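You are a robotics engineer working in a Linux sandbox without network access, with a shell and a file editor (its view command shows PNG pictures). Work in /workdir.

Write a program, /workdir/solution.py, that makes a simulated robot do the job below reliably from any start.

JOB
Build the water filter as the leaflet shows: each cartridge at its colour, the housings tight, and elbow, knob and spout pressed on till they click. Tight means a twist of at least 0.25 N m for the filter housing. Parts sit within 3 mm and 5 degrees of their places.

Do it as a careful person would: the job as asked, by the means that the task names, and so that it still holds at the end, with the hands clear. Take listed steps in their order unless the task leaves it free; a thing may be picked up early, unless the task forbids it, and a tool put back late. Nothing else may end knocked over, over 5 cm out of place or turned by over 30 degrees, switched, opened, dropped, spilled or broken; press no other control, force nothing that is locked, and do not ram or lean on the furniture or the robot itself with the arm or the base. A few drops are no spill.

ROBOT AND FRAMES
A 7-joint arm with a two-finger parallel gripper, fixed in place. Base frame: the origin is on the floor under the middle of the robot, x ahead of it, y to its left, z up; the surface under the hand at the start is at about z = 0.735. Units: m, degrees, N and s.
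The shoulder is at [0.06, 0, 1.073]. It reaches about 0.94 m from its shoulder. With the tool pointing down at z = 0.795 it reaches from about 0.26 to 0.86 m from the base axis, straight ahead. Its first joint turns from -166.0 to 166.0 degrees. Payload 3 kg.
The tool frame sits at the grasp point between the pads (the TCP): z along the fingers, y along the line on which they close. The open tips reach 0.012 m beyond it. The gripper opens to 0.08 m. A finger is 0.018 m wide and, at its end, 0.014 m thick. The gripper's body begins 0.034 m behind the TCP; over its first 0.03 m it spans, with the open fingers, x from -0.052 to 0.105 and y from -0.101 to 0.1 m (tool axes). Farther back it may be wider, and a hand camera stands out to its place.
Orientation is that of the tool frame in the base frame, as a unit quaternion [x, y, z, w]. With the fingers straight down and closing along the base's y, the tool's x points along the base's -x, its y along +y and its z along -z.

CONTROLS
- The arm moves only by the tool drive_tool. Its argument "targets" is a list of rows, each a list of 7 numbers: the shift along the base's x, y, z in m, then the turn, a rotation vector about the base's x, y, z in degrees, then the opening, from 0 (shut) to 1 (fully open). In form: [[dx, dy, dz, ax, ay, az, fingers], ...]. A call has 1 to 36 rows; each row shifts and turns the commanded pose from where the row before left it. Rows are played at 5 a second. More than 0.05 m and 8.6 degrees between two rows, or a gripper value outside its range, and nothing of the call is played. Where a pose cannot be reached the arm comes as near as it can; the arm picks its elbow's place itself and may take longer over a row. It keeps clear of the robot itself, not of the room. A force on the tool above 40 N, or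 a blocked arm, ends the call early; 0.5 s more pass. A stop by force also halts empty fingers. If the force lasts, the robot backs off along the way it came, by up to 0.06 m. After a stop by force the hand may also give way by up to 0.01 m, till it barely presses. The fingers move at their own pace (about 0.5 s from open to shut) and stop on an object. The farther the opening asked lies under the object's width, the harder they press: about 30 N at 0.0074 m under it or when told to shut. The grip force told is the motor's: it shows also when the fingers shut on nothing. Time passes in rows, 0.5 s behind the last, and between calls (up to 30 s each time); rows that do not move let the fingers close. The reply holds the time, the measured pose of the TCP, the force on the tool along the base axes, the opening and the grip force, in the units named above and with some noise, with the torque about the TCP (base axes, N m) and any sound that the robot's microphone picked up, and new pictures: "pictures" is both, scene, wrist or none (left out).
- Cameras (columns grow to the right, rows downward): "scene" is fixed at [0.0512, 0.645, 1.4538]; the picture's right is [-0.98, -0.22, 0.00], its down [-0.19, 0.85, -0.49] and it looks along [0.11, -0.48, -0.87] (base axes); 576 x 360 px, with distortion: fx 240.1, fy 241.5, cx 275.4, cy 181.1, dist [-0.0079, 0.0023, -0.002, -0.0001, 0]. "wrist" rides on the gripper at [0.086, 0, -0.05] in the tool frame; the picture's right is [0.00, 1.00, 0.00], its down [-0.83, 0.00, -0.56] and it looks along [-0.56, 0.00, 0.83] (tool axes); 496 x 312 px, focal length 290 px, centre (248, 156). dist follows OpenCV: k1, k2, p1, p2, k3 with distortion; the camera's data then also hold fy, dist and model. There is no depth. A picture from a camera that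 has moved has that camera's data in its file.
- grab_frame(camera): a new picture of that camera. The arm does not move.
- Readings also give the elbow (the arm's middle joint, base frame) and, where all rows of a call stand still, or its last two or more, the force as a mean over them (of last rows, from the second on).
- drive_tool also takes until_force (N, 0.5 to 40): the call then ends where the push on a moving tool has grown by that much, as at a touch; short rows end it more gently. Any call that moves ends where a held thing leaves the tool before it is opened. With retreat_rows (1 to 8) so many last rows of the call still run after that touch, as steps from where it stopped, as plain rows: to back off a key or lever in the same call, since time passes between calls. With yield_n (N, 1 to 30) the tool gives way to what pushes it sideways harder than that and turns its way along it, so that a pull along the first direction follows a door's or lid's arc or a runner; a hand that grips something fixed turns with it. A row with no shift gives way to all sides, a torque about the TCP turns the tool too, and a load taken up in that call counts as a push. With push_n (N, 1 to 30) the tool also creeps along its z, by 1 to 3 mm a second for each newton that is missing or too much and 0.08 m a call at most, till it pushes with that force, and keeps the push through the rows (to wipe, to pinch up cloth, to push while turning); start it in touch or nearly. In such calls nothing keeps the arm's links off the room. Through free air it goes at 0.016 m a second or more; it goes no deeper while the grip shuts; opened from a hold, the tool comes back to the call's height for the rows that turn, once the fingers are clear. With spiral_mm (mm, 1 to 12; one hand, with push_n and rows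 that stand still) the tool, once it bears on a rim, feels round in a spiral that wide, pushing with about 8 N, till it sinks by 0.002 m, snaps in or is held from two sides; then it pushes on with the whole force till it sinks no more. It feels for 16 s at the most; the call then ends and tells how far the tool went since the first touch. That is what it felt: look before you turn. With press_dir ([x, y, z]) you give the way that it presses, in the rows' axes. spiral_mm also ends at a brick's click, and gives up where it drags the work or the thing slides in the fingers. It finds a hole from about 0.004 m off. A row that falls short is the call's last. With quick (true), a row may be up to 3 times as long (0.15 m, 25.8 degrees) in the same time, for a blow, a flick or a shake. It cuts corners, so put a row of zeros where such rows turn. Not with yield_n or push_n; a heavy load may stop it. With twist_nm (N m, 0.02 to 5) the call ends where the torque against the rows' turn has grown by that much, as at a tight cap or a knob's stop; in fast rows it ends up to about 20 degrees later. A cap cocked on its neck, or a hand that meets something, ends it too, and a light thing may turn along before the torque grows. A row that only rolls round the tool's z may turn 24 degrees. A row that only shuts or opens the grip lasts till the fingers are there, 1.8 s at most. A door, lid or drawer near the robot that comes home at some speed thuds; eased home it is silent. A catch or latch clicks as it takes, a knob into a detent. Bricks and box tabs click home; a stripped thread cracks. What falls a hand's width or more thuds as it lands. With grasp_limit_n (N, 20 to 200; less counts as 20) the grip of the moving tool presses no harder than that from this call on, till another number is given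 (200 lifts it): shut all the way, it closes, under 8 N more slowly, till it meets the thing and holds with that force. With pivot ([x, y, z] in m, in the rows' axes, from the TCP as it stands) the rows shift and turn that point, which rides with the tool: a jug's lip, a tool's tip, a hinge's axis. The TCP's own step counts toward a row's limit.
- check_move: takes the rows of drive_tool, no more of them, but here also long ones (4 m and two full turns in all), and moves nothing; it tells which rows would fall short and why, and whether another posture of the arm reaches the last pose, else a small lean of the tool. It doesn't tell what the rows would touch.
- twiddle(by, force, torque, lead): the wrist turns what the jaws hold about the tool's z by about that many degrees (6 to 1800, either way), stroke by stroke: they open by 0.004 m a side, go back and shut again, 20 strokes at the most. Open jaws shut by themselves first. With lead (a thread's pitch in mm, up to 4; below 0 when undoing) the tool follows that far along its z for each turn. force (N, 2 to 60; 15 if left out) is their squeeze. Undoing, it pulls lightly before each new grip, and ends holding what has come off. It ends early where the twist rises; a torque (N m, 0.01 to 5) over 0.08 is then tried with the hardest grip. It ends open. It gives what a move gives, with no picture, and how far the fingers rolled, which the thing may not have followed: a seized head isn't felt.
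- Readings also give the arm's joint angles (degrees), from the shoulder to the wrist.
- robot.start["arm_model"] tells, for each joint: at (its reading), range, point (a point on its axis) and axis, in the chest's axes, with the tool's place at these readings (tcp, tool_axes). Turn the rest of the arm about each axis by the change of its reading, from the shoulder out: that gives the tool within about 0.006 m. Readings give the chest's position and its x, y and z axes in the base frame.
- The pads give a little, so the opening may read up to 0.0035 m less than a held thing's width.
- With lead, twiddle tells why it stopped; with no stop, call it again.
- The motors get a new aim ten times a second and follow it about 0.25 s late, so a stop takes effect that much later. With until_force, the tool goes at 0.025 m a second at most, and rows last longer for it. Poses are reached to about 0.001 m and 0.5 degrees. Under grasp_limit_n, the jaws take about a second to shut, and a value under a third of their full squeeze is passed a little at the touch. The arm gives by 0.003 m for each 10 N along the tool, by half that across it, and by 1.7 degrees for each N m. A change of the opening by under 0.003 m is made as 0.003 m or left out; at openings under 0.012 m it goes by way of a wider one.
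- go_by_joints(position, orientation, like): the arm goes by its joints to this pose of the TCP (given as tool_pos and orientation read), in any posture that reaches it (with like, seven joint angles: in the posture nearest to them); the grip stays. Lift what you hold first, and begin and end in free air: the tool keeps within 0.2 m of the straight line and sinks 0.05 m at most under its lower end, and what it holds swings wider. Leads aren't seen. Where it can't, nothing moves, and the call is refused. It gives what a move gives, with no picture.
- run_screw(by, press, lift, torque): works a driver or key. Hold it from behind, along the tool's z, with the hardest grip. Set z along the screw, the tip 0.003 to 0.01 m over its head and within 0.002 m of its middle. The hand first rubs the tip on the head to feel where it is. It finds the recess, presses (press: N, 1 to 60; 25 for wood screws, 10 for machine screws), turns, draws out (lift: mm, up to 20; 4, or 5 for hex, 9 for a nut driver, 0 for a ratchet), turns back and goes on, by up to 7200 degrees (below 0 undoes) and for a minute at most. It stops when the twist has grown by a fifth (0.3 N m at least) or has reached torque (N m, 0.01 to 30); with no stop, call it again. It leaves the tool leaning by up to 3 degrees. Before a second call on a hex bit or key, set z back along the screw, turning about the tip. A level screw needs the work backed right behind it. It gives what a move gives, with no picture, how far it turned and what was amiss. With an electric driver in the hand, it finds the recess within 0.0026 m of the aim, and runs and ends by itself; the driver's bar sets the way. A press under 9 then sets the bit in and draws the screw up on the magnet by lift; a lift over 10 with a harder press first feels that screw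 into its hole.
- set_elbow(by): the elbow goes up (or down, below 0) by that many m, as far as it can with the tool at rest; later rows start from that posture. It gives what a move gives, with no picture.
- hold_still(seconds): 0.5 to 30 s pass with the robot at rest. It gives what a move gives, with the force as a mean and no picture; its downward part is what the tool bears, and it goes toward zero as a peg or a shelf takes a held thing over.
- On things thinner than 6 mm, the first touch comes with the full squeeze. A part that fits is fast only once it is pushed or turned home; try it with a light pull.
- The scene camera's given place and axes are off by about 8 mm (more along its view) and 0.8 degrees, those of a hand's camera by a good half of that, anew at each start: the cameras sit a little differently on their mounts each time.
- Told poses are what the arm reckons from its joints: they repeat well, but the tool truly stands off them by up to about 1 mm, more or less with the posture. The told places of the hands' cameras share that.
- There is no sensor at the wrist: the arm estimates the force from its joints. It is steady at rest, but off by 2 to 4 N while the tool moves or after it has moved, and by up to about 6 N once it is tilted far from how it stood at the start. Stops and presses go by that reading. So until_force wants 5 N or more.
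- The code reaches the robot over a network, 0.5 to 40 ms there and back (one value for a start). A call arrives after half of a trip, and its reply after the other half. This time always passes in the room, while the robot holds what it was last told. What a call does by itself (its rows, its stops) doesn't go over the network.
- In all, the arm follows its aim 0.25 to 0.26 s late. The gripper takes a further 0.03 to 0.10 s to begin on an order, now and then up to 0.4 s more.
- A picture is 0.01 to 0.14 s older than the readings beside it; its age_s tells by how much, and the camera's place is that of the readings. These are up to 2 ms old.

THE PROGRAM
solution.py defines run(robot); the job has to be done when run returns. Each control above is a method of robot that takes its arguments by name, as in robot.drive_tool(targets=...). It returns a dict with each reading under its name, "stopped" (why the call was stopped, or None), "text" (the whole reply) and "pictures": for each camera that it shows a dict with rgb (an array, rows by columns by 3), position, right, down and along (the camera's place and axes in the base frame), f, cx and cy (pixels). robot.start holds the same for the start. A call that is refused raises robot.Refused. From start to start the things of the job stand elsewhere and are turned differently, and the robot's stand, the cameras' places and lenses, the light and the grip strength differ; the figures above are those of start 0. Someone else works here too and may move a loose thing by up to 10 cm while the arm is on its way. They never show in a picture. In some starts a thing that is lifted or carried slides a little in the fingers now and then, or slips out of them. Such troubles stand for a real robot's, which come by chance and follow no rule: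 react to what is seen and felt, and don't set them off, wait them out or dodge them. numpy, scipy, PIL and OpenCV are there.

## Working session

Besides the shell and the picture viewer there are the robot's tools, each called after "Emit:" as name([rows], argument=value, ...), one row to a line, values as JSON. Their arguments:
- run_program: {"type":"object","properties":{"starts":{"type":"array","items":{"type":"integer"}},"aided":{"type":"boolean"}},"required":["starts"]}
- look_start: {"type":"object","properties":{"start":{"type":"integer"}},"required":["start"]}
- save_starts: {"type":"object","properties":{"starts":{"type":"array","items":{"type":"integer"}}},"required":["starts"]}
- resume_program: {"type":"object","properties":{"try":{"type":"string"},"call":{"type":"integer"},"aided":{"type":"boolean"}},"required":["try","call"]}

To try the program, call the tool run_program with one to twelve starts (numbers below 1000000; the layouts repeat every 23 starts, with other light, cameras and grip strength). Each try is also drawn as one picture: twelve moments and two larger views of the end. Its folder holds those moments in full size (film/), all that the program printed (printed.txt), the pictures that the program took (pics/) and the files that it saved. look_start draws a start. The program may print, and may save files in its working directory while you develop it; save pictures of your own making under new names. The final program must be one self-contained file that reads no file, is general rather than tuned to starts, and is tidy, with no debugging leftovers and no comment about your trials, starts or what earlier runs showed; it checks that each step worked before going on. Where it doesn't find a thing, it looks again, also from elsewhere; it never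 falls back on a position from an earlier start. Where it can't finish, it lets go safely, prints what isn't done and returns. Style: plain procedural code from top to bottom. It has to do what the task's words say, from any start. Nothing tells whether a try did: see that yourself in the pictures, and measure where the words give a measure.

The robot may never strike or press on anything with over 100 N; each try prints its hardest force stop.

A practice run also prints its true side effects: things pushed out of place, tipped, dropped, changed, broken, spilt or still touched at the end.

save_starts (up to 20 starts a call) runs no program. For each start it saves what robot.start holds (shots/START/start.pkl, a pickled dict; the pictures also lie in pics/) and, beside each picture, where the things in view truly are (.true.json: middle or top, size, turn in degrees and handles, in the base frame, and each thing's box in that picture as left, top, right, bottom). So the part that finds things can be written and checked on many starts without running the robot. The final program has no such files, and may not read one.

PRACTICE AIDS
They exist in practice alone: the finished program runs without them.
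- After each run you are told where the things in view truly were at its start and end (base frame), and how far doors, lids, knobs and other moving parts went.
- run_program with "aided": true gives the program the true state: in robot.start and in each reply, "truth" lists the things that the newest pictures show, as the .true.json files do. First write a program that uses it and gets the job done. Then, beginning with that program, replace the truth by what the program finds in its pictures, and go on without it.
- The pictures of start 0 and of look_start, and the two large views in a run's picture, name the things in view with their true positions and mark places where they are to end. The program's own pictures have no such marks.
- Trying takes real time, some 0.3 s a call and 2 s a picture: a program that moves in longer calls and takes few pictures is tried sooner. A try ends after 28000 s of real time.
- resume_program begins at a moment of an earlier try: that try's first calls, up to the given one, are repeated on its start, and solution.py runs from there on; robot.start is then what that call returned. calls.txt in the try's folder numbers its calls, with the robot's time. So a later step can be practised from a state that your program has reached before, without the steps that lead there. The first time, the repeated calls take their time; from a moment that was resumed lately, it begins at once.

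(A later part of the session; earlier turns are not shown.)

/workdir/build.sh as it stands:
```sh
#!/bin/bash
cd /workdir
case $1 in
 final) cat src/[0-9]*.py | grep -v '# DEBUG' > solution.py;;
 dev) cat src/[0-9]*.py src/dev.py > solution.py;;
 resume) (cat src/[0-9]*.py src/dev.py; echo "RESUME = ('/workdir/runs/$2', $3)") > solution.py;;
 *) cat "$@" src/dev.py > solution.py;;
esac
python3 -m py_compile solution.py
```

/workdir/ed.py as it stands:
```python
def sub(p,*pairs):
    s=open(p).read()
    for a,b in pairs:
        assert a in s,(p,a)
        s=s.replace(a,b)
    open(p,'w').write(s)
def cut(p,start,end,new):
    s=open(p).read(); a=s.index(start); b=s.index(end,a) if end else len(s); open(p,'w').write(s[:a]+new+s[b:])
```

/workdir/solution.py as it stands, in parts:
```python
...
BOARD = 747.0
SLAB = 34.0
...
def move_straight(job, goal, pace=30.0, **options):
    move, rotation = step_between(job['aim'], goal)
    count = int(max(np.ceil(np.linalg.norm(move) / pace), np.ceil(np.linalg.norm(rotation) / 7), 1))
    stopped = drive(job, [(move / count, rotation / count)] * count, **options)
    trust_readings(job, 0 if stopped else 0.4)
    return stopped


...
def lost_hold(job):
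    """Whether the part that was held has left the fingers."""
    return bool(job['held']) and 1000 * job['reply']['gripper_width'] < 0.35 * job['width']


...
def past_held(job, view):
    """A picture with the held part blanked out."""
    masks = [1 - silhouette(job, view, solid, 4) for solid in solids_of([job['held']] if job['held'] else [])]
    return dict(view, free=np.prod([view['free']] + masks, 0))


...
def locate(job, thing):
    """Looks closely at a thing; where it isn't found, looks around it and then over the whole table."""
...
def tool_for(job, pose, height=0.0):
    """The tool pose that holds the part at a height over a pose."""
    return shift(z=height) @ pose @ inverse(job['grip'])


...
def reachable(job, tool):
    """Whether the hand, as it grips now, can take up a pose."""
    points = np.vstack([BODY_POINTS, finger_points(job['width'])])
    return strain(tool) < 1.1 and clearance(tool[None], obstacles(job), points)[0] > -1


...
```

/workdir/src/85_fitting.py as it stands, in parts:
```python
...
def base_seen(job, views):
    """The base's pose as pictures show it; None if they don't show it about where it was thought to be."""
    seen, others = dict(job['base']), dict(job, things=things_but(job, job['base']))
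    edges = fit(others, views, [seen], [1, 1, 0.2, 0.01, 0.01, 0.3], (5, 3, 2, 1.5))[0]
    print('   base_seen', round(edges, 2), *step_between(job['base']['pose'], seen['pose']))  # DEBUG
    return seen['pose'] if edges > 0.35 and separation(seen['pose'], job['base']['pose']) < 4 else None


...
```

```bash
cd /workdir && cat src/70_planning.py src/80_handling.py
```

```text
# ---------------------------------------------------------------------------- planning

KEYED = ('elbow', 'spout')
WALL = 7.5


def holds(places, yaws, tilts, width, backs=(0,), cost=0.0, steepest=-1, frame=np.eye(4)):
    """Ways to hold a part; those that lean no more than steepest will do for fitting it."""
    return [{'pose': shift(*place) @ frame @ turn(z=yaw) @ turn(y=tilt) @ DOWN @ shift(z=-back), 'width': width,
             'cost': cost + back / 10, 'final': abs(tilt) <= steepest}
            for place in places for yaw in yaws for tilt in tilts for back in backs]


def ways_to_hold(kind):
    near, far = range(-25, 26, 5), [tilt for tilt in range(-140, 141, 10) if abs(tilt) > 25]
    if kind == 'seal':
        return (holds([(0, 24.5, 3)], (0, 180), range(-40, 41, 5), WALL, (6, 8, 10), steepest=40) +
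                holds([(0, 0, 3)], [0], range(-80, 81, 5), 55, (2, 5, 8, 10), steepest=40))
    if kind in CARTRIDGES:
        return (holds([(0, 0, 79)], [0], [*near, *far], 33.4, (0, 4), steepest=40) +
                holds([(0, 0, 64), (0, 0, 49), (0, 0, 18)], [0], far, 33.4, (0, 4), cost=0.2) +
                holds([(0, 0, 49)], [0], (-100, -90, -80, 80, 90, 100), 33.4, (7, 9), cost=4))
    if kind == 'housing':
        return (holds([(0, 0, 103)], [0], near, 52, steepest=25) +
                holds([(0, 0, 92), (0, 0, 33)], [0], far, 52, (0, 5), cost=0.6) +
                holds([(0, 0, 11)], [0], [tilt for tilt in far if abs(tilt) > 90], 57, (0, 5), cost=1) +
                holds([(0, 0, 75), (0, 0, 58)], [0], far, 52, (0, 5)))
    if kind == 'knob':
        return (holds([(0, 0, 14.5), (0, 0, 16.5)], [0], range(-40, 41, 5), 26.4, steepest=40) +
                holds([(0, 0, 10), (0, 0, 16)], [0], far, 26.4, (0, 4), cost=1))
    if kind == 'elbow':
        yaws = [side + yaw for side in (0, 180) for yaw in range(-30, 31, 10)]
        return (holds([(0, 0, 24.5)], yaws, range(-55, 56, 5), 26, steepest=55) +
                holds([(-5.5, 0, 23.6)], (-90, 90), range(-120, 121, 5), 37, (1, 4), cost=0.5) +
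                holds([(0, 0, 15.5)], (0, 180), range(-30, 31, 10), 31, (2.5, 4), cost=0.5, frame=turn(x=90)) +
                holds([(0, 0, 15.5)], (0, 180), range(-30, 31, 10), 31, (2.5, 4), cost=0.5, frame=turn(x=-90)))
    arc = [(0, -35 + 35 * np.cos(a), 130 + 35 * np.sin(a)) for a in np.radians((70, 90))]
    return (holds(arc, (-90, 90), range(-35, 36, 5), 10, steepest=35) +
            holds([(0, 0, 65), (0, 0, 100)], range(0, 360, 20), (-90, -70, -50, 50, 70, 90), 10, (0, 6), cost=4, steepest=90))


def grips_for(kind):
    """The ways to hold a part in which the hand doesn't foul it; one for fitting also has to show its foot."""
    grips, shape = [], SHAPES[kind]
    for grip in ways_to_hold(kind):
        pads = np.stack(grid((-9, -4, 0, 4, 9), np.array([-1, 1]) * (grip['width'] / 2 + 2), range(-20, 13, 4)), 1)
        palm, fingers = [gaps(carry(grip['pose'], points), shape).min() for points in (BODY_POINTS, pads)]
        camera = grip['pose'] @ CAMERA_MOUNT
        foot = (shape[0]['half'][0] + 1) * unit(camera[:3, 3] * [1, 1, 0])
        shown = angle_between(foot - camera[:3, 3], camera[:3, 2]) < 25.5 and not hidden(camera[:3, 3], foot[None], shape, 0)[0]
        if palm > 4.5 and (fingers > 0.1 or grip['width'] == WALL):
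            grips.append(dict(grip, final=grip['final'] and (shown or kind in (*KEYED, 'seal')),
                              cost=grip['cost'] + 2 * (kind == 'spout' and not shown)))
    return {key: np.array([grip[key] for grip in grips]) for key in grips[0]}


def raised(tools, distance):
    """Tool poses drawn back as nearly upward as the part between the fingers allows."""
    closing = tools[..., :3, 1]
    return shift(*(distance * unit(UP - closing[..., 2:] * closing)).T) @ tools


def on_stand(job, part):
    """Whether a part is the spout and sits on the peg of its stand."""
    return part['kind'] == 'spout' and part['pose'][2, 2] > 0.9


def in_the_way(job, part):
    """What the hand has to miss when it grips a part; lying parts count as thinner, since they roll aside."""
    rolling = [thing for thing in things_but(job, part) if thing['kind'] in LENGTHS and abs(thing['pose'][2, 2]) < 0.3]
    thinner = [dict(solid, half=(solid['half'][0] - 2.5, solid['half'][1])) for solid in solids_of(rolling)]
    return obstacles(job, part, *rolling) + thinner


def efforts(tools, widths, solids, lift):
    """How awkward it is to grip or let go at each tool pose and to rise from it; infinite where it can't be done."""
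    shape, widths = tools.shape[:-2], np.broadcast_to(widths, tools.shape[:-2]).ravel()
    tools = tools.reshape(-1, 4, 4)
    tilt, slope = angle_between(tools[:, :3, 2], -UP), np.abs(tools[:, 2, 1])
    load = np.maximum(strain(tools), strain(shift(z=lift) @ tools))
    costs = np.full(len(tools), np.inf)
    for width in np.unique(widths):
        chosen = np.flatnonzero((widths == width) & (load < 0.95) & (tilt < 95) & (slope < 0.5))
        tips = np.vstack([finger_points(width + 7), finger_points(width)])
        if len(chosen):
            fingers = clearance(tools[chosen], solids, tips)
            chosen, fingers = chosen[fingers > 0.7], fingers[fingers > 0.7]
        if len(chosen):
            body = np.min([clearance(raised(tools[chosen], d), solids, BODY_POINTS) for d in (0, 40)], 0)
            costs[chosen] = np.where(body > 3.5, 1.5 * ramp(body, 14, 3) + ramp(fingers, 5, 0), np.inf)
    costs += 2 * load ** 2 + (tilt / 60) ** 2 + 4 * slope + np.abs(posture(tools)['roll']) / 400
    return costs.reshape(shape)


def alike_poses(kind, pose):
    """All the poses in which a part would look the same."""
    if kind in KEYED:
        return pose[None]
    if abs(pose[2, 2]) < 0.998:
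        pose = pose @ turn(z=heading(pose[2, :3]))
    poses = pose @ SPINS
    return np.vstack([poses, poses @ shift(z=LENGTHS[kind]) @ turn(x=180)]) if kind in (*CARTRIDGES, 'seal') else poses


def free_spots(job, part):
    """Level, open places on the board or the table before it, the handiest first."""
    spots = carry(first_of(job, 'board')['pose'], np.stack(grid(np.arange(-400, 401, 40), np.arange(-290, 100, 30), [0]), 1))
    around = spots[:, None] + 65 * SPINS[::4, :3, 0]
    heights = ground_height(job, around.reshape(-1, 3)).reshape(len(spots), -1)
    spots[:, 2], around[..., 2] = heights[:, 0], heights
    masks = [view['free'] for view in job['survey']]
    wood = belief(job, job['survey'], masks, 'pine', around).min(1)
    room = gaps(spots, solids_of(things_but(job, part, first_of(job, 'board'))))
    usable = (np.ptp(heights, axis=1) < 1) & (room > 70) & ((heights[:, 0] > TABLE) | (wood > 0.35))
    ways = [np.linalg.norm(spots - place, axis=1) for place in (middle_of(part), middle_of(job['base']))]
    costs = np.abs(np.hypot(*(spots - SHOULDER)[:, :2].T) - 520) - 2 * np.minimum(room, 170) + 0.25 * sum(ways)
    chosen = []
    for spot in spots[usable][np.argsort(costs[usable])]:
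        if all(np.linalg.norm(spot - other) > 130 for other in chosen):
            chosen.append(spot)
    return chosen[:3]


def stops_for(job, part):
    """Lots of poses in which a part can be put down, the best lot first; alike poses share a row."""
    kind, lots = part['kind'], []
    if kind == 'spout':
        return [(first_of(job, 'stand')['pose'] @ shift(z=13) @ SPINS)[:, None]]
    for spot in free_spots(job, part):
        ways = [shift(*spot) @ way for way in resting_ways(kind)[:1 if kind == 'seal' else 3]]
        if kind == 'elbow':
            on_rim = [ways[0][::2] @ shift(z=2.7) @ turn(x=lean) for lean in (-12, 12)]
            lots += [poses[:, None] for poses in (ways[0], np.vstack(on_rim), np.vstack(ways[1:])[::2])]
        else:
            lots += [(ways[0] @ SPINS)[None]] + [way[::2, None] @ turn(z=[0, 180]) for way in ways[1:]]
    return lots


def plan_move(job, part, seat, lift):
    """The best way to bring a part to its seat, or else to a stop from which it can be taken further; or None.

    A free seal would be squashed by a grip across it, so it is first taken by its wall and hung round its post.
    """
    kind, solids = part['kind'], in_the_way(job, part)
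    grips, poses, seats = grips_for(kind), alike_poses(kind, part['pose']), alike_poses(kind, seat)[:len(SPINS)]
    tools, widths, final = poses[:, None] @ grips['pose'], grips['width'], grips['final']
    picking = efforts(tools, widths, solids, 40) + grips['cost']
    hung = kind == 'seal' and np.linalg.norm((middle_of(part) - seat[:3, 3])[:2]) < 21
    if kind == 'seal':
        final = final & ((widths == WALL) != hung)
        seats = seats if hung else seats @ shift(0, 10, 11)
    for miss in part['misses']:
        picking += 2 * (separation(tools.reshape(-1, 4, 4), miss) < 12).reshape(picking.shape)
    if not np.isfinite(picking).any():
        return None
    placing = np.full((len(seats), len(final)), np.inf)
    placing[:, final] = efforts(seats[:, None] @ grips['pose'][final], widths[final], solids, lift)
    ahead, goals, direct, tables = placing.min(0), seats[placing.argmin(0)], final & (widths != WALL), []
    for stops in [] if hung else stops_for(job, part):
        if (picking + ahead).min() < 6 + 5 * len(tables):
            break
        tables.append((stops, efforts(stops[:, :, None] @ grips['pose'], widths, solids, 40)))
        for stops, table in tables * 3:
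            onward = (table + grips['cost'] + ahead).min((1, 2), keepdims=True)
            through = (table + onward + 2).reshape(-1, len(final))
            better = through.min(0) < ahead
            ahead[better], direct[better] = through.min(0)[better], False
            goals[better] = stops.reshape(-1, 4, 4)[through.argmin(0)[better]]
    spin, index = np.unravel_index(np.argmin(picking + ahead), picking.shape)
    plan = {'cost': picking[spin, index] + ahead[index], 'part': part, 'pose': poses[spin], 'tool': tools[spin, index],
            'width': widths[index], 'goal': goals[index], 'direct': direct[index]}
    return plan if np.isfinite(plan['cost']) else None


def plan_push(job, part):
    """Two tool poses between which the shut fingers can push a hemmed-in part towards more room; or None."""
    body = np.vstack([skin(piece, 0) for piece in solids_of([part])])
    low, top = body[:, 2].min(), body[:, 2].max()
    beside = solids_of(things_but(job, part, first_of(job, 'board')))
    yaws, tilts = grid((0, 90, 180, 270), (-40, -20, 0, 20, 40))
    starts, ends, costs = [], [], []
    for spin in SPINS[::2]:
        way = spin[:3, 0]
        for level, length in zip(*grid((low - 1, (low + top) / 2, top - 10), (40, 80))):
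            rooms = gaps(body + np.linspace(0, length, 6)[:, None, None] * way, beside).min(1)
            touched = body[body[:, 2] > level]
            middle = touched.mean(0)
            if rooms.min() > min(rooms[0], 0) - 1:
                tips = middle + way * (((touched - middle) @ way).min() - 20) + UP * (level - middle[2])
                tools = shift(*tips) @ spin @ turn(z=yaws) @ turn(y=tilts) @ DOWN @ shift(z=-12)
                starts += list(tools)
                ends += list(shift(*way * (length + 10)) @ tools)
                costs += [length / 40 - min(rooms[-1], 45) / 8] * len(tools)
    if not costs:
        return None
    starts, ends = np.array(starts), np.array(ends)
    middles = shift(*((ends - starts)[:, :3, 3] / 2).T) @ starts
    costs = costs + efforts(np.array([starts, middles, ends]), 0, obstacles(job, part), 40).max(0)
    for miss in part['misses']:
        costs += 3 * (separation(starts, miss) < 40)
    best = np.argmin(costs)
    return (starts[best], ends[best]) if np.isfinite(costs[best]) else None


# ---------------------------------------------------------------------------- handling parts

TOUCH = 7.0
PEEK = 10.0


def lowest_point(part):
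    return min(skin(piece, 0.01)[:, 2].min() for piece in solids_of([part]))


def opening_for(job, part, tool, width):
    """The widest opening around a part that the things next to it leave room for."""
    solids, plays = in_the_way(job, part), (22, 16, 11, 7)
    rooms = [clearance(tool[None], solids, finger_points(width + play))[0] for play in plays]
    return width + next(play for play, room in zip(plays, rooms) if room >= min(rooms[-1] - 0.5, 7))


def standoff(job, part, tool):
    """How far the tool has to be raised for the fingers to pass well over a part."""
    top = max(skin(piece, 0.01)[:, 2].max() for piece in solids_of([part]))
    return max(top - carry(tool, finger_points(job['opening']))[:, 2].min(), 0) + 18


def still_there(job, part):
    """Checks in a new picture, if the part is in view, that it hasn't been moved."""
    view, others, seen = take_picture(job), dict(job, things=things_but(job, part)), dict(part)
    if len(visible_outline(part, obstacles(job, part), view, camera_of(job, view))[0]) < 20:
        print('   still_there: not in view')  # DEBUG
        return True
    edges = fit(others, [view], [seen], [0.7, 0.7, 0.01, 0.01, 0.01, 0.01], (7, 5, 3, 2))[0]
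    print('   still_there', round(edges, 2), round(rate(others, [view], seen), 2), middle_of(seen) - middle_of(part))  # DEBUG
    return rate(others, [view], seen) > 0.06 and np.linalg.norm(middle_of(seen) - middle_of(part)) < 5


def let_go(job):
    """Opens the fingers and draws the hand up from the part."""
    part, dropped = job['held'], lost_hold(job)
    job['held'] = None
    if dropped:
        print('!! dropped', part['kind'], SPY.n)  # DEBUG
        place = middle_of(part)
        part['pose'] = shift(*place[:2], ground_height(job, place[None])[0])
    set_opening(job, opening_for(job, part, job['aim'], job['width']))
    move_straight(job, raised(job['aim'], standoff(job, part, job['aim'])), pace=12)


def threaded(job):
    """Whether the hand grips across a seal that has stayed round, as it does round a post."""
    return job['held']['kind'] == 'seal' and job['reply']['gripper_width'] > 0.045


def pick_up(job, plan):
    """Grips a part as planned and lifts it; tells whether it is then held."""
    part, tool, width = plan['part'], plan['tool'], plan['width']
    set_opening(job, opening_for(job, part, tool, width))
    above = raised(tool, standoff(job, part, tool))
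    if travel(job, above) and not still_there(job, part):
        return False
    part['misses'].append(tool)
    if separation(tool_pose(job), above) > 5:
        print('!! pick_up: not reached', part['kind'], SPY.n)  # DEBUG
        return False
    move_straight(job, tool, pace=4, until_force=TOUCH)
    short = carry(inverse(tool_pose(job)), tool[:3, 3])
    if np.linalg.norm(short) > 3.2:
        print('!! pick_up: touched early', part['kind'], SPY.n, short, job['reply']['contact_force'])  # DEBUG
        move_straight(job, above, pace=12)
        return False
    set_opening(job, width + 1)
    reached = shut(job)
    print('   gripped', round(reached, 1), job['reply']['gripper_force'])  # DEBUG
    job.update(held=part, grip=shift(short[0], 0, short[2]) @ inverse(tool) @ plan['pose'], width=width)
    lift = (plan['pose'][:3, 2] if on_stand(job, part) else UP) * (8 if threaded(job) else 32)
    fits = max(width - 5, width / 2) < reached < width + 4 or part['kind'] == 'seal' and width > WALL and 21 < reached < 29
    if not fits or move_straight(job, shift(*lift) @ job['aim'], 8, until_force=9):
        print('!! pick_up: bad grip', part['kind'], SPY.n, reached, job['reply']['stopped'])  # DEBUG
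        move_straight(job, tool, pace=4, until_force=TOUCH)
        let_go(job)
        return False
    part.update(misses=[], fast=False)
    return not lost_hold(job)


def push_free(job, part):
    """Pushes a part that can't be gripped where it is to a place with more room; tells whether there is such a push."""
    push = plan_push(job, part)
    if push is None:
        return False
    start, end = push
    print('!! push', part['kind'], SPY.n, start[:3, 3], end[:3, 3])  # DEBUG
    part['misses'].append(start)
    set_opening(job, 0)
    if travel(job, raised(start, standoff(job, part, start))):
        if not move_straight(job, start, pace=4, until_force=TOUCH):
            move_straight(job, end, pace=4, until_force=TOUCH)
            part['pose'] = shift(*(job['aim'] - start)[:3, 3]) @ part['pose']
        rise(job, 60)
    set_opening(job, 80)
    return True


def measure_grip(job, views):
    """Takes from pictures how the held part really sits between the fingers; it may have slid or swung."""
    part, tool = job['held'], views[-1]['tool']
    views, supple = [dict(view, tool=tool) for view in views], part['kind'] == 'seal'
    part['pose'] = before = tool @ job['grip']
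    edges = edge_merit(job, views, part)

    def merit(poses):
        colours = likeness(job, views, [view['free'] for view in views], part['kind'], poses, 2)
        sunk = np.maximum(before[2, 3] - poses[:, 2, 3], 0)
        change = np.minimum((0.004 if supple else 0.012) * separation(shift(z=sunk) @ poses, before), 0.25)
        return edges(poses) + 0.5 * colours - 0.003 * sunk - change
    sink, swing = grid(np.arange(0, 25, 1.5), np.arange(-60, 61, 3))
    poses = shift(z=-sink) @ tool @ turn(y=swing) @ job['grip']
    slid = dict(part, pose=poses[np.argmax(merit(poses))])
    polish(slid, merit, [2.5, 0.2, 2.5, 2 * supple, 5 if supple else 2, 0], tool, 300)
    gain = np.diff(merit(np.array([before, slid['pose']])))[0]
    leeway = [1.5, 0.3, 1.5, 2, 4, 0.1] if supple else [0.4, 0.15, 0.6, 0.2, 0.4, 0.2]
    found = [fit(job, views, [option], leeway, (2.5, 2, 1.5), [tool])[0] for option in (part, slid)]
    if gain > (0.3 if part['kind'] in ('knob', 'elbow') else 0.06) and found[1] > found[0]:
        part['pose'] = slid['pose']
    print('   measure_grip', np.round(found, 2), 'gain', round(gain, 2), *step_between(inverse(tool) @ before, inverse(tool) @ part['pose']), _held_err(job, views))  # DEBUG
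    job['grip'] = inverse(tool) @ part['pose']


def tool_for(job, pose, height=0.0):
    """The tool pose that holds the part at a height over a pose."""
    return shift(z=height) @ pose @ inverse(job['grip'])


def lower(job, goal, height, force=TOUCH, pace=2.0):
    """Lowers the held part towards a height over a pose till it touches; tells the height that it got to."""
    move_straight(job, tool_for(job, goal, height), pace=pace, until_force=force)
    print('   lower', round(job['held']['pose'][2, 3] - goal[2, 3], 1), job['held']['pose'][:2, 3] - goal[:2, 3], job['reply']['contact_force'], (job['reply']['stopped'] or '')[:150])  # DEBUG
    return job['held']['pose'][2, 3] - goal[2, 3]


def sink_and_look(job, goal, height):
    """Lowers the held part to a height over a pose; gives two pictures of it, before different backgrounds."""
    views = []
    for level in (height + PEEK, height):
        if job['held']['pose'][2, 3] - goal[2, 3] > level + 2:
            lower(job, goal, level, pace=5)
        views.append(take_picture(job))
    return views


def reachable(job, tool):
    """Whether the hand, as it grips now, can take up a pose."""
    points = np.vstack([BODY_POINTS, finger_points(job['width'])])
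    return strain(tool) < 1.1 and clearance(tool[None], obstacles(job), points)[0] > -1
```

```bash
cd /workdir && cat src/85_fitting.py src/90_run.py src/dev.py
```

```text
# ---------------------------------------------------------------------------- fitting parts to the base

SEAT_HEIGHTS = {'seal': SLAB, 'housing': 40.0, 'elbow': SLAB, 'knob': SLAB, 'spout': SLAB, **dict.fromkeys(CARTRIDGES, BOSS_TOP)}
# Heights of a part's foot over its seat: where it is checked on the way down, where it has entered, where it is let go.
WAYS_DOWN = {'seal': ((23,), 13.5, 12), 'housing': ((124, 22), 16, 7.5), 'elbow': ((23,), 9.5, 0),
             'knob': ((20,), 7, 0), 'spout': ((28,), 13, 0), **dict.fromkeys(CARTRIDGES, ((34,), 11, 0))}
SNAPPING = ('elbow', 'knob', 'spout')
FEELERS = [(0, 0), (1.4, 0), (-1.4, 0), (0, 1.4), (0, -1.4), (2.8, 0), (-2.8, 0), (1.5, 1.8), (-1.5, -1.8), (1.5, -1.8),
           (-1.5, 1.8), (4.2, 0), (-4.2, 0)]
THREAD_PITCH, THREAD_ANGLE, TIGHT = 3.0, 1080.0, 0.4


def base_seen(job, views):
    """The base's pose as pictures show it; None if they don't show it about where it was thought to be."""
    seen, others = dict(job['base']), dict(job, things=things_but(job, job['base']))
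    edges = fit(others, views, [seen], [1, 1, 0.2, 0.01, 0.01, 0.3], (5, 3, 2, 1.5))[0]
    print('   base_seen', round(edges, 2), *step_between(job['base']['pose'], seen['pose']))  # DEBUG
    return seen['pose'] if edges > 0.35 and separation(seen['pose'], job['base']['pose']) < 4 else None


def centre_on_stub(job, view, goal):
    """A pose on the base, shifted to where a close picture shows the stub that it is meant for."""
    pieces = [dict(piece, edges='sides foot top') for piece in SHAPES['base'][1:]
              if np.linalg.norm((job['base']['pose'] @ piece['pose'] - goal)[:2, 3]) < 10]
    stub = dict(job['base'], shape=pieces[:1])
    edges = fit(dict(job, things=[]), [view], [stub], [1, 1, 0.01, 0.01, 0.01, 0.01], (5, 3, 2, 1.5))[0]
    print('   stub', round(edges, 2), step_between(job['base']['pose'], stub['pose'])[0])  # DEBUG
    return stub['pose'] @ inverse(job['base']['pose']) @ goal if edges > 0.45 else goal


def line_up(job, seat, wary):
    """Brings the held part to just over its seat, checking the grip and the base; gives the pose to aim at, or None."""
    part, kind = job['held'], job['held']['kind']
    heights, _, release = WAYS_DOWN[kind]
    goals = alike_poses(kind, job['base']['pose'] @ seat)[:len(SPINS)]
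    costs = efforts(tool_for(job, goals, release), job['width'], obstacles(job), heights[0] - release)
    goal = goals[np.argmin(costs + threaded(job) * separation(goals, part['pose']) / 60)]
    if threaded(job):
        move_straight(job, tool_for(job, goal, heights[0]), pace=3)
    elif not reachable(job, tool_for(job, goal, release)) or not travel(job, tool_for(job, goal, heights[0] + PEEK)):
        print('!! line_up: not got there', kind, SPY.n)  # DEBUG
        return None
    for height in heights:
        views = sink_and_look(job, goal, height)
        if lost_hold(job):
            return None
        measure_grip(job, views)
        if wary and height == heights[0] and base_seen(job, [past_held(job, view) for view in views]) is None:
            print('!! base not seen', kind, SPY.n)  # DEBUG
            locate(job, job['base'])
            return None
        if kind in SNAPPING:
            goal = centre_on_stub(job, past_held(job, views[-1]), goal)
        if not reachable(job, tool_for(job, goal, release)):
            print('!! line_up: not reachable after measuring', kind, SPY.n)  # DEBUG
            return None
        if part['pose'][2, 3] - goal[2, 3] < height - 4:
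            rise(job, height - (part['pose'] - goal)[2, 3])
        move_straight(job, tool_for(job, goal, height), pace=5)
    return goal


def over_rim(job, goal):
    """Lowers a seal a little way over its boss, and looks that it has stayed level, as it does if it clears the rim."""
    stopped_at = lower(job, goal, 13.5)
    measure_grip(job, [take_picture(job)])
    return stopped_at < 15.5 and angle_between(job['held']['pose'][:3, 2], goal[:3, 2]) < 4


def feel_in(job, goal):
    """Lowers the held part onto its stub, feeling around if it lands on the rim; gives the pose that took it, or None."""
    part, kind = job['held'], job['held']['kind']
    heights, entered, release = WAYS_DOWN[kind]
    across, stubby = turn(z=heading(job['aim'][:3, 1]) - 90), kind in ('knob', 'elbow')
    for number, offset in enumerate(FEELERS[::5 if stubby else 1]):
        trial = shift(*carry(across, (*offset, 0))) @ goal
        if number:
            rise(job, max(heights[-1] - 2 - (part['pose'] - goal)[2, 3], 4))
            move_straight(job, tool_for(job, trial, heights[-1] - 2))
        if kind != 'seal' or over_rim(job, trial):
            if lower(job, trial, release - 25) >= entered and stubby and not lost_hold(job):
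                pause(job, 3, push_n=9, spiral_mm=4, press_dir=[0, 0, -1])
                job['aim'], trial = tool_pose(job), shift(*(part['pose'] - trial)[:2, 3]) @ trial
                print('!! spiral', kind, SPY.n, (part['pose'] - goal)[:3, 3])  # DEBUG
            if (part['pose'] - goal)[2, 3] < entered and not lost_hold(job):
                return trial
        if lost_hold(job):
            break
    return None


def put_down(job, goal):
    """Sets the held part down at a free place and lets go of it; tells whether that worked."""
    kind = job['held']['kind']
    height = {'seal': 20, 'spout': 30}.get(kind, 35)
    if not travel(job, tool_for(job, goal, height + PEEK)):
        return False
    views = sink_and_look(job, goal, height)
    if (kind != 'seal' or job['width'] == WALL) and not lost_hold(job):
        measure_grip(job, views)
    if lost_hold(job) or not reachable(job, tool_for(job, goal)) or move_straight(job, tool_for(job, goal, height), pace=10):
        return False
    if kind == 'spout':
        landed = feel_in(job, goal) is not None
    else:
        if lower(job, goal, 8, pace=5) < 10:
            lower(job, goal, -30)
        landed = bool(job['reply']['stopped']) and not lost_hold(job)
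    if landed:
        let_go(job)
    return landed


def put_aside(job):
    """Frees the hand: sets the held part down at a free place, or else right below where it is."""
    part = job['held']
    for stops in [] if threaded(job) else stops_for(job, part):
        goals = stops.reshape(-1, 4, 4)
        costs = efforts(goals @ inverse(job['grip']), job['width'], obstacles(job), 35)
        if lost_hold(job) or np.isfinite(costs.min()) and put_down(job, goals[np.argmin(costs)]):
            break
    if job['held'] and not lost_hold(job):
        move_straight(job, shift(z=TABLE - lowest_point(part) - 5) @ job['aim'], pace=3, until_force=TOUCH)
    if job['held']:
        let_go(job)


def press_home(job, goal):
    """Presses the held part down till it clicks."""
    for force in (22, 30, 36):
        if 'snap' not in job['sounds'] and not lost_hold(job):
            lower(job, goal, -16, force, pace=1.0)
    job['held']['fast'] = 'snap' in job['sounds']
    return job['held']['fast']


def insert(job, seat):
    """Puts the held part on its seat, and presses it on if it has to click; tells whether that worked."""
    for attempt in range(3):
        job['sounds'] = ''
        goal = line_up(job, seat, attempt == 0)
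        goal = goal if goal is None else feel_in(job, goal)
        if goal is not None and (job['held']['kind'] not in SNAPPING or press_home(job, goal)):
            return True
        print('!! insert failed', job['held']['kind'], SPY.n)  # DEBUG
        if lost_hold(job) or rise(job, 4 if threaded(job) else 25, until_force=15):
            break
    return False


def plan_stroke(job, housing, axis):
    """The grip and the angles, from first to last, of the longest stroke with which a housing can be turned."""
    angles, tilts = np.arange(0, -720, -5), np.arange(-24, 25, 4)
    grips = shift(z=103) @ turn(y=tilts) @ DOWN
    costs = efforts((axis @ turn(z=angles[:72]))[:, None] @ grips, 56, obstacles(job, housing), 10)
    strokes = []
    for grip, tilt, column in zip(grips, tilts, np.tile(costs, (2, 1)).T):
        for first in range(72):
            count = min(np.argmax(np.r_[column[first:], np.inf] > 2.6), 29)
            rolls = posture(axis @ turn(z=angles[first:first + max(count, 1)]) @ grip)['roll']
            if count > 4 and np.abs(np.diff(rolls)).max() < 30:
                strokes.append((5 * count - 2 * abs(tilt) - 20 * column[first:first + count].mean(), grip,
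                                angles[first], angles[first + count - 1]))
    return max(strokes, key=lambda stroke: stroke[0])[1:] if strokes else None


def screw(job, angle, pace):
    """Turns the hand clockwise down the thread till the twist rises; tells how far it turned."""
    before, count = job['aim'], int(np.ceil(angle / pace))
    drive(job, [(-UP * angle / count * THREAD_PITCH / 360, -UP * angle / count)] * count, twist_nm=TIGHT)
    return -step_between(before, job['aim'])[1][2]


def screw_tight(job, housing, seat):
    """Screws a housing down stroke by stroke, till two grips in a row meet the twist; tells whether it got tight."""
    axis = job['base']['pose'] @ seat
    stroke = plan_stroke(job, housing, axis)
    if stroke is None:
        return False
    grip, first, last = stroke
    print('   stroke', first, last, grip[:3, 2])  # DEBUG
    start, turned, stops = axis @ turn(z=first) @ grip, 0.0, 0
    set_opening(job, 64)
    if not travel(job, shift(z=55) @ start):
        return False
    blocked = move_straight(job, shift(z=THREAD_ANGLE * THREAD_PITCH / 360) @ start, pace=5, until_force=TOUCH)
    while not blocked and stops < 2 and turned < THREAD_ANGLE + 720 and abs(shut(job) - 52) < 4:
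        quick = 0 if stops else np.clip(THREAD_ANGLE - 25 - turned, 0, first - last)
        done = screw(job, quick, 7) if quick else 0
        if not (quick and job['reply']['stopped']) and quick < first - last:
            done += screw(job, first - last - quick, 1.5 if turned < THREAD_ANGLE + 60 else 2.5)
        turned += done
        met = 'torque' in (job['reply']['stopped'] or '')
        stops = met * (1 + stops * (done < 15))
        print('   turned', round(turned), job['reply']['torque'], job['reply']['contact_force'], (job['reply']['stopped'] or '')[:60])  # DEBUG
        set_opening(job, 64)
        trust_readings(job, 0.2)
        if stops < 2:
            blocked = move_straight(job, shift(z=max(THREAD_ANGLE - turned, 0) * THREAD_PITCH / 360) @ start)
    set_opening(job, 64)
    rise(job, 50)
    housing['fast'] = stops == 2
    return housing['fast']


def sits_on(part, place, highest=3.0):
    """Whether a part stands at a place, square and turned the right way, and no higher over it than highest."""
    pose = min(alike_poses(part['kind'], part['pose']), key=lambda pose: np.abs(pose - place).sum())
    x, y, z = carry(inverse(place), pose[:3, 3])
    askew = [angle_between(pose[:3, axis], place[:3, axis]) for axis in ((0, 2) if part['kind'] in KEYED else (2,))]
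    return np.hypot(x, y) < 2.8 and -6 < z < highest and max(askew) < 4.5


def inspect(job, part, seat):
    """Looks whether a part sits well on its seat, and leaves it with the pose in which it is seen."""
    kind, base = part['kind'], job['base']
    part['pose'] = base['pose'] @ seat
    views = observe(job, part, 300 if LENGTHS[kind] > 50 else 220, 2, carry(part['pose'], UP * min(LENGTHS[kind] / 2, 60)))
    seen = base_seen(job, views)
    seen = base['pose'] if seen is None else seen
    base['pose'] = shift(*0.4 * (seen - base['pose'])[:2, 3]) @ base['pose']
    place, starts = seen @ seat, list(shift(z=[0, 6, 12]))
    if kind == 'seal':
        starts += list(shift(z=11) @ SPINS[::6] @ turn(y=20))
    options, others = [dict(part, pose=place @ start) for start in starts], dict(job, things=things_but(job, part))
    scores = np.array([fit(others, views, [option], [0.7, 0.7, 3, 1.5, 1.5, 4], (6, 4, 3, 2, 1.5), [place])[0] for option in options])
    best = np.argmax(scores - 0.04 * (np.arange(len(scores)) > 0))
    part['pose'] = options[best]['pose']
    print('   inspect', scores, round(rate(job, views, part), 2), *step_between(place, part['pose']))  # DEBUG
    return scores[best] > 0.5 and rate(job, views, part) > (0.25 if kind == 'seal' else 0.06) and sits_on(part, place)


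def join_base(job, part, seat):
    """From now on a fitted part counts as a piece of the base."""
    firm = part['kind'] in ('housing', 'knob', 'elbow')
    pieces = [dict(piece, pose=seat @ piece['pose'], edges=piece['edges'] * firm) for piece in part['shape']]
    job['base']['shape'] = job['base']['shape'] + pieces
    job['things'] = things_but(job, part)


# ---------------------------------------------------------------------------- the job

STEPS = ([('seal', x, 0) for x in BOSSES], [(kind, x, 0) for kind, x in zip(CARTRIDGES, BOSSES)],
         [('housing', x, 0) for x in BOSSES], [('elbow', -157, 0)], [('knob', 157, -27)], [('spout', 157, 24)])


def seat_of(task):
    kind, x, y = task
    return shift(x, y, SEAT_HEIGHTS[kind])


def plan_task(job, task, part):
    heights, _, release = WAYS_DOWN[task[0]]
    return plan_move(job, part, job['base']['pose'] @ seat_of(task) @ shift(z=release), heights[0] - release)


def task_for(job, tasks, part):
    """The first of the tasks for a part's kind, unless the part already stands over the seat of another."""
    place = carry(inverse(job['base']['pose']), middle_of(part))[:2]
    return min((task for task in tasks if task[0] == part['kind']), key=lambda task: np.hypot(*(place - task[1:])) > 19)


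def easiest(job, tasks):
    """Of the loose parts for some tasks, the one that is easiest to fit now."""
    def trouble(part):
        task = task_for(job, tasks, part)
        plan, way = plan_task(job, task, part), carry(job['base']['pose'], (*task[1:], 0)) - middle_of(part)
        return (plan['cost'] if plan else 100) + np.linalg.norm(way) / 100 + 50 * part['failures']
    return min((thing for thing in job['things'] if any(thing['kind'] == task[0] for task in tasks)), key=trouble)


def bring(job, plan, seat):
    """Carries out a plan, which leaves the hand empty; tells whether it went as planned."""
    done = pick_up(job, plan) and (insert(job, seat) if plan['direct'] else put_down(job, plan['goal']))
    if job['held']:
        (let_go if done else put_aside)(job)
    return done


def install(job, tasks, part):
    """Finds a part, takes it to a seat by way of any stops that it needs, and checks it there; gives the task done."""
    kind, smooth = part['kind'], True
    for _ in range(8):
        if not smooth:
            locate(job, job['base'])
        if not locate(job, part):
            break
        task = task_for(job, tasks, part)
        seat = seat_of(task)
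        if sits_on(part, job['base']['pose'] @ seat) and (part['fast'] or kind not in (*SNAPPING, 'housing')):
            return task
        if kind != 'housing' or not sits_on(part, job['base']['pose'] @ seat, 12):
            plan = plan_task(job, task, part)
            show_plan(job, task, part, plan)  # DEBUG
            if plan is None and not push_free(job, part):
                break
            smooth = plan is not None and bring(job, plan, seat)
            if not smooth or not plan['direct']:
                continue
        firm = kind != 'housing' or screw_tight(job, part, seat)
        smooth = inspect(job, part, seat) and firm
        if smooth:
            return task
        print('!! not well', kind, SPY.n, firm)  # DEBUG
    return None


def build(job):
    """Does the steps in their order, and strikes each task off when it is done."""
    if not survey(job):
        return
    for tasks in job['steps']:
        failures = 0
        while tasks and failures < 4:
            part = easiest(job, tasks)
            task = install(job, tasks, part)
            if task:
                join_base(job, part, seat_of(task))
                tasks.remove(task)
            else:
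                part['failures'] += 1
                failures += 1
        if tasks:
            return


def run(robot):
    job = {'robot': robot, 'reply': robot.start, 'opening': 80.0, 'held': None, 'sounds': '', 'mount': CAMERA_MOUNT,
           'things': [], 'steps': [list(step) for step in STEPS]}
    job['aim'] = home = tool_pose(job)
    try:
        build(job)
    except robot.Refused as refusal:
        print('The robot refused a move:', refusal)
        if job['held']:
            put_aside(job)
    set_opening(job, 80)
    if not travel(job, home):
        rise(job, 120, until_force=15)
    left = [task[0] for tasks in job['steps'] for task in tasks]
    print('Not done: ' + ', '.join(left) if left else 'The water filter is built.')
# ---- development hook
import pickle as _pickle, traceback as _tb, time as _time
_run = run
np.set_printoptions(precision=2, suppress=True, linewidth=200)
class _Spy:
    def __init__(s, robot):
        s._r = robot; s.start = robot.start; s.Refused = robot.Refused; s.log = []; s.n = 0; s.truth = {}; s.last = robot.start; s.trace = open('trace.txt', 'w', buffering=1)
    def __getattr__(s, name):
        def call(**kw):
            r = getattr(s._r, name)(**kw); s.n += 1
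            if 'tool_pos' in r: s.last = r
            if 'tool_pos' in r:
                rows = np.array(kw.get('targets', np.zeros((0, 7)))); tot = rows.sum(0)
                s.trace.write(f"{s.n} {len(rows)}r d{np.round(tot[:3]*1000,1)} a{np.round(tot[3:6],1)} o{rows[-1,6]*80 if len(rows) else 0:.0f} { {k:v for k,v in kw.items() if k!='targets'} or ''} -> p{np.round(np.array(r['tool_pos'])*1000,1)} q{np.round(r['joint angles']).astype(int)} f{r['contact_force']} w{r['gripper_width']*1000:.1f} g{r['gripper_force']} {(r['stopped'] or '')[:70]} {r.get('heard') or ''}\n")
            if r.get('stopped') and 'until_force' not in kw and 'twist_nm' not in kw: print(f'   [call {s.n} {name} stopped: {r["stopped"][:200]}]', s.last['tool_pos'], s.last['joint angles'])
            if r.get('heard'): print(f'   [call {s.n} heard {r["heard"]}]')
            if r.get('pictures'):
                s.log.append(dict(call=s.n, t=s.last['t'], tool_pos=s.last['tool_pos'], orientation=s.last['orientation'], joints=s.last['joint angles'], width=s.last['gripper_width'], pictures=r['pictures'], truth=r.get('truth', [])))
            return r
        return call
def run(robot):
    global SPY
    SPY = _Spy(robot); t0 = _time.process_time()
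    import contextlib
    with open('out.txt', 'w') as f, contextlib.redirect_stdout(f):
        try: _run(SPY) if not globals().get('RESUME') else _resume(SPY)
        except Exception: print('CRASH', _tb.format_exc())
    text = open('out.txt').read(); marks = [' '.join(l[3:].split())[:48] for l in text.splitlines() if l.startswith('!!')]
    print(len(marks), '; '.join(marks[:12]), text[text.index('CRASH'):][-700:] if 'CRASH' in text else text.splitlines()[-1])
    print('cpu', round(_time.process_time() - t0), 'calls', SPY.n, 'pictures', len(SPY.log), 't', SPY.last['t'])
    _pickle.dump(SPY.log, open('log.pkl', 'wb'))
_KIND={'filter base':'base','housing seal':'seal','sediment cartridge':'sediment','carbon cartridge':'carbon','mineral cartridge':'mineral','filter housing':'housing','spout':'spout','tap knob':'knob','inlet elbow':'elbow','seal rest':'rest','walnut pastry board':'board','spout stand':'stand'}
_MID={'base':(0,0,36),'seal':(0,0,3),'sediment':(0,0,49),'carbon':(0,0,49),'mineral':(0,0,49),'housing':(0,0,61),'spout':(0,-31,85.5),'knob':(0,0,9.5),'elbow':(-5.5,0,16)}
def _err(th):
    T=[t for l in SPY.log[-3:] for t in l['truth'] if _KIND.get(t['name'])==th['kind']]
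    if not T: return ''
    c=carry(th['pose'],_MID[th['kind']]); t=min(T[::-1],key=lambda t:np.linalg.norm(np.array(t['centre'])*1000-c))
    return f"err {c-np.array(t['centre'])*1000} yaw {wrap(heading(th['pose'][:3,0])-t['yaw']):.1f}"
def show_plan(job, task, part, plan):
    s=f"[{SPY.n} p{len(SPY.log)}] {task} at {middle_of(part).round()} {_err(part)} "
    if plan:
        g=inverse(plan['pose'])@plan['tool']
        s+=f"cost {plan['cost']:.1f} tilt {np.degrees(np.arctan2(g[2,0],-g[2,2])):.0f} h {g[2,3]:.0f} yaw {heading(g[:3,1])-90:.0f} "+('direct' if plan['direct'] else f"stop {plan['goal'][:3,3].round()} up {plan['goal'][2,2]:.2f}")
    print(s if plan else s+'NO PLAN')
    _pickle.dump({k:v for k,v in job.items() if k not in ('robot','reply','survey')},open(f'job{SPY.n}.pkl','wb'))
_HELD = []
def _held_err(job, views):
    part, tool = job['held'], views[-1]['tool']
    T = [t for t in SPY.log[-1]['truth'] if _KIND.get(t['name']) == part['kind'] and np.linalg.norm(np.array(t['centre']) * 1000 - tool[:3, 3]) < 110]
    _HELD.append(dict(kind=part['kind'], grip=job['grip'], n=len(views), pic=len(SPY.log) - 1, call=SPY.n)); _pickle.dump(_HELD, open('held.pkl', 'wb'))
    if not T: return ''
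    c = carry(part['pose'], _MID[part['kind']]); t = min(T, key=lambda t: np.linalg.norm(np.array(t['centre']) * 1000 - c))
    return f"ERR {(c - np.array(t['centre']) * 1000).round(1)} tilt {angle_between(part['pose'][:3, 2], UP):.0f}/{t['tilt']}"
def _resume(robot):
    global survey
    folder, call = RESUME; SPY.n = call
    state = _pickle.load(open(f'{folder}/job{call}.pkl', 'rb'))
    views = [read_picture(dict(l, gripper_width=l['width'])) for l in _pickle.load(open(state.get('source', folder) + '/log.pkl', 'rb'))[:12]]
    def survey(job):
        job.update(state, survey=views, source=state.get('source', folder)); return True
    _run(robot)
```

```bash
cd /workdir && cp -r src src_bak5 && python3 - <<'E'
from ed import *
sub('src/85_fitting.py',
("(0.25 if kind == 'seal' else 0.06)", "(0.25 if kind == 'seal' else 0.03)"),
("""        if wary and height == heights[0] and base_seen(job, [past_held(job, view) for view in views]) is None:
            print('!! base not seen', kind, SPY.n)  # DEBUG
            locate(job, job['base'])
            return None
""","""        if wary and height == heights[0] and not base_in_place(job, views):
            return None
"""),
("""def centre_on_stub(""","""def base_in_place(job, views):
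    \"\"\"Checks, past the held part, that the base hasn't been moved; finds it again if it has.\"\"\"
    if base_seen(job, [past_held(job, view) for view in views]) is None:
        print('!! base not seen', job['held']['kind'], SPY.n)  # DEBUG
        locate(job, job['base'])
        return False
    return True


def centre_on_stub("""),
("""    if lost_hold(job) or not reachable(job, tool_for(job, goal)) or move_straight(job, tool_for(job, goal, height), pace=10):
        return False
""","""    if lost_hold(job) or goal[2, 3] > BOARD + SLAB and not base_in_place(job, views):
        return False
    if not reachable(job, tool_for(job, goal)) or move_straight(job, tool_for(job, goal, height), pace=10):
        return False
"""))
E
./build.sh dev && echo "STEPS = STEPS[:1]" >> solution.py
```

```text
(no output)
```

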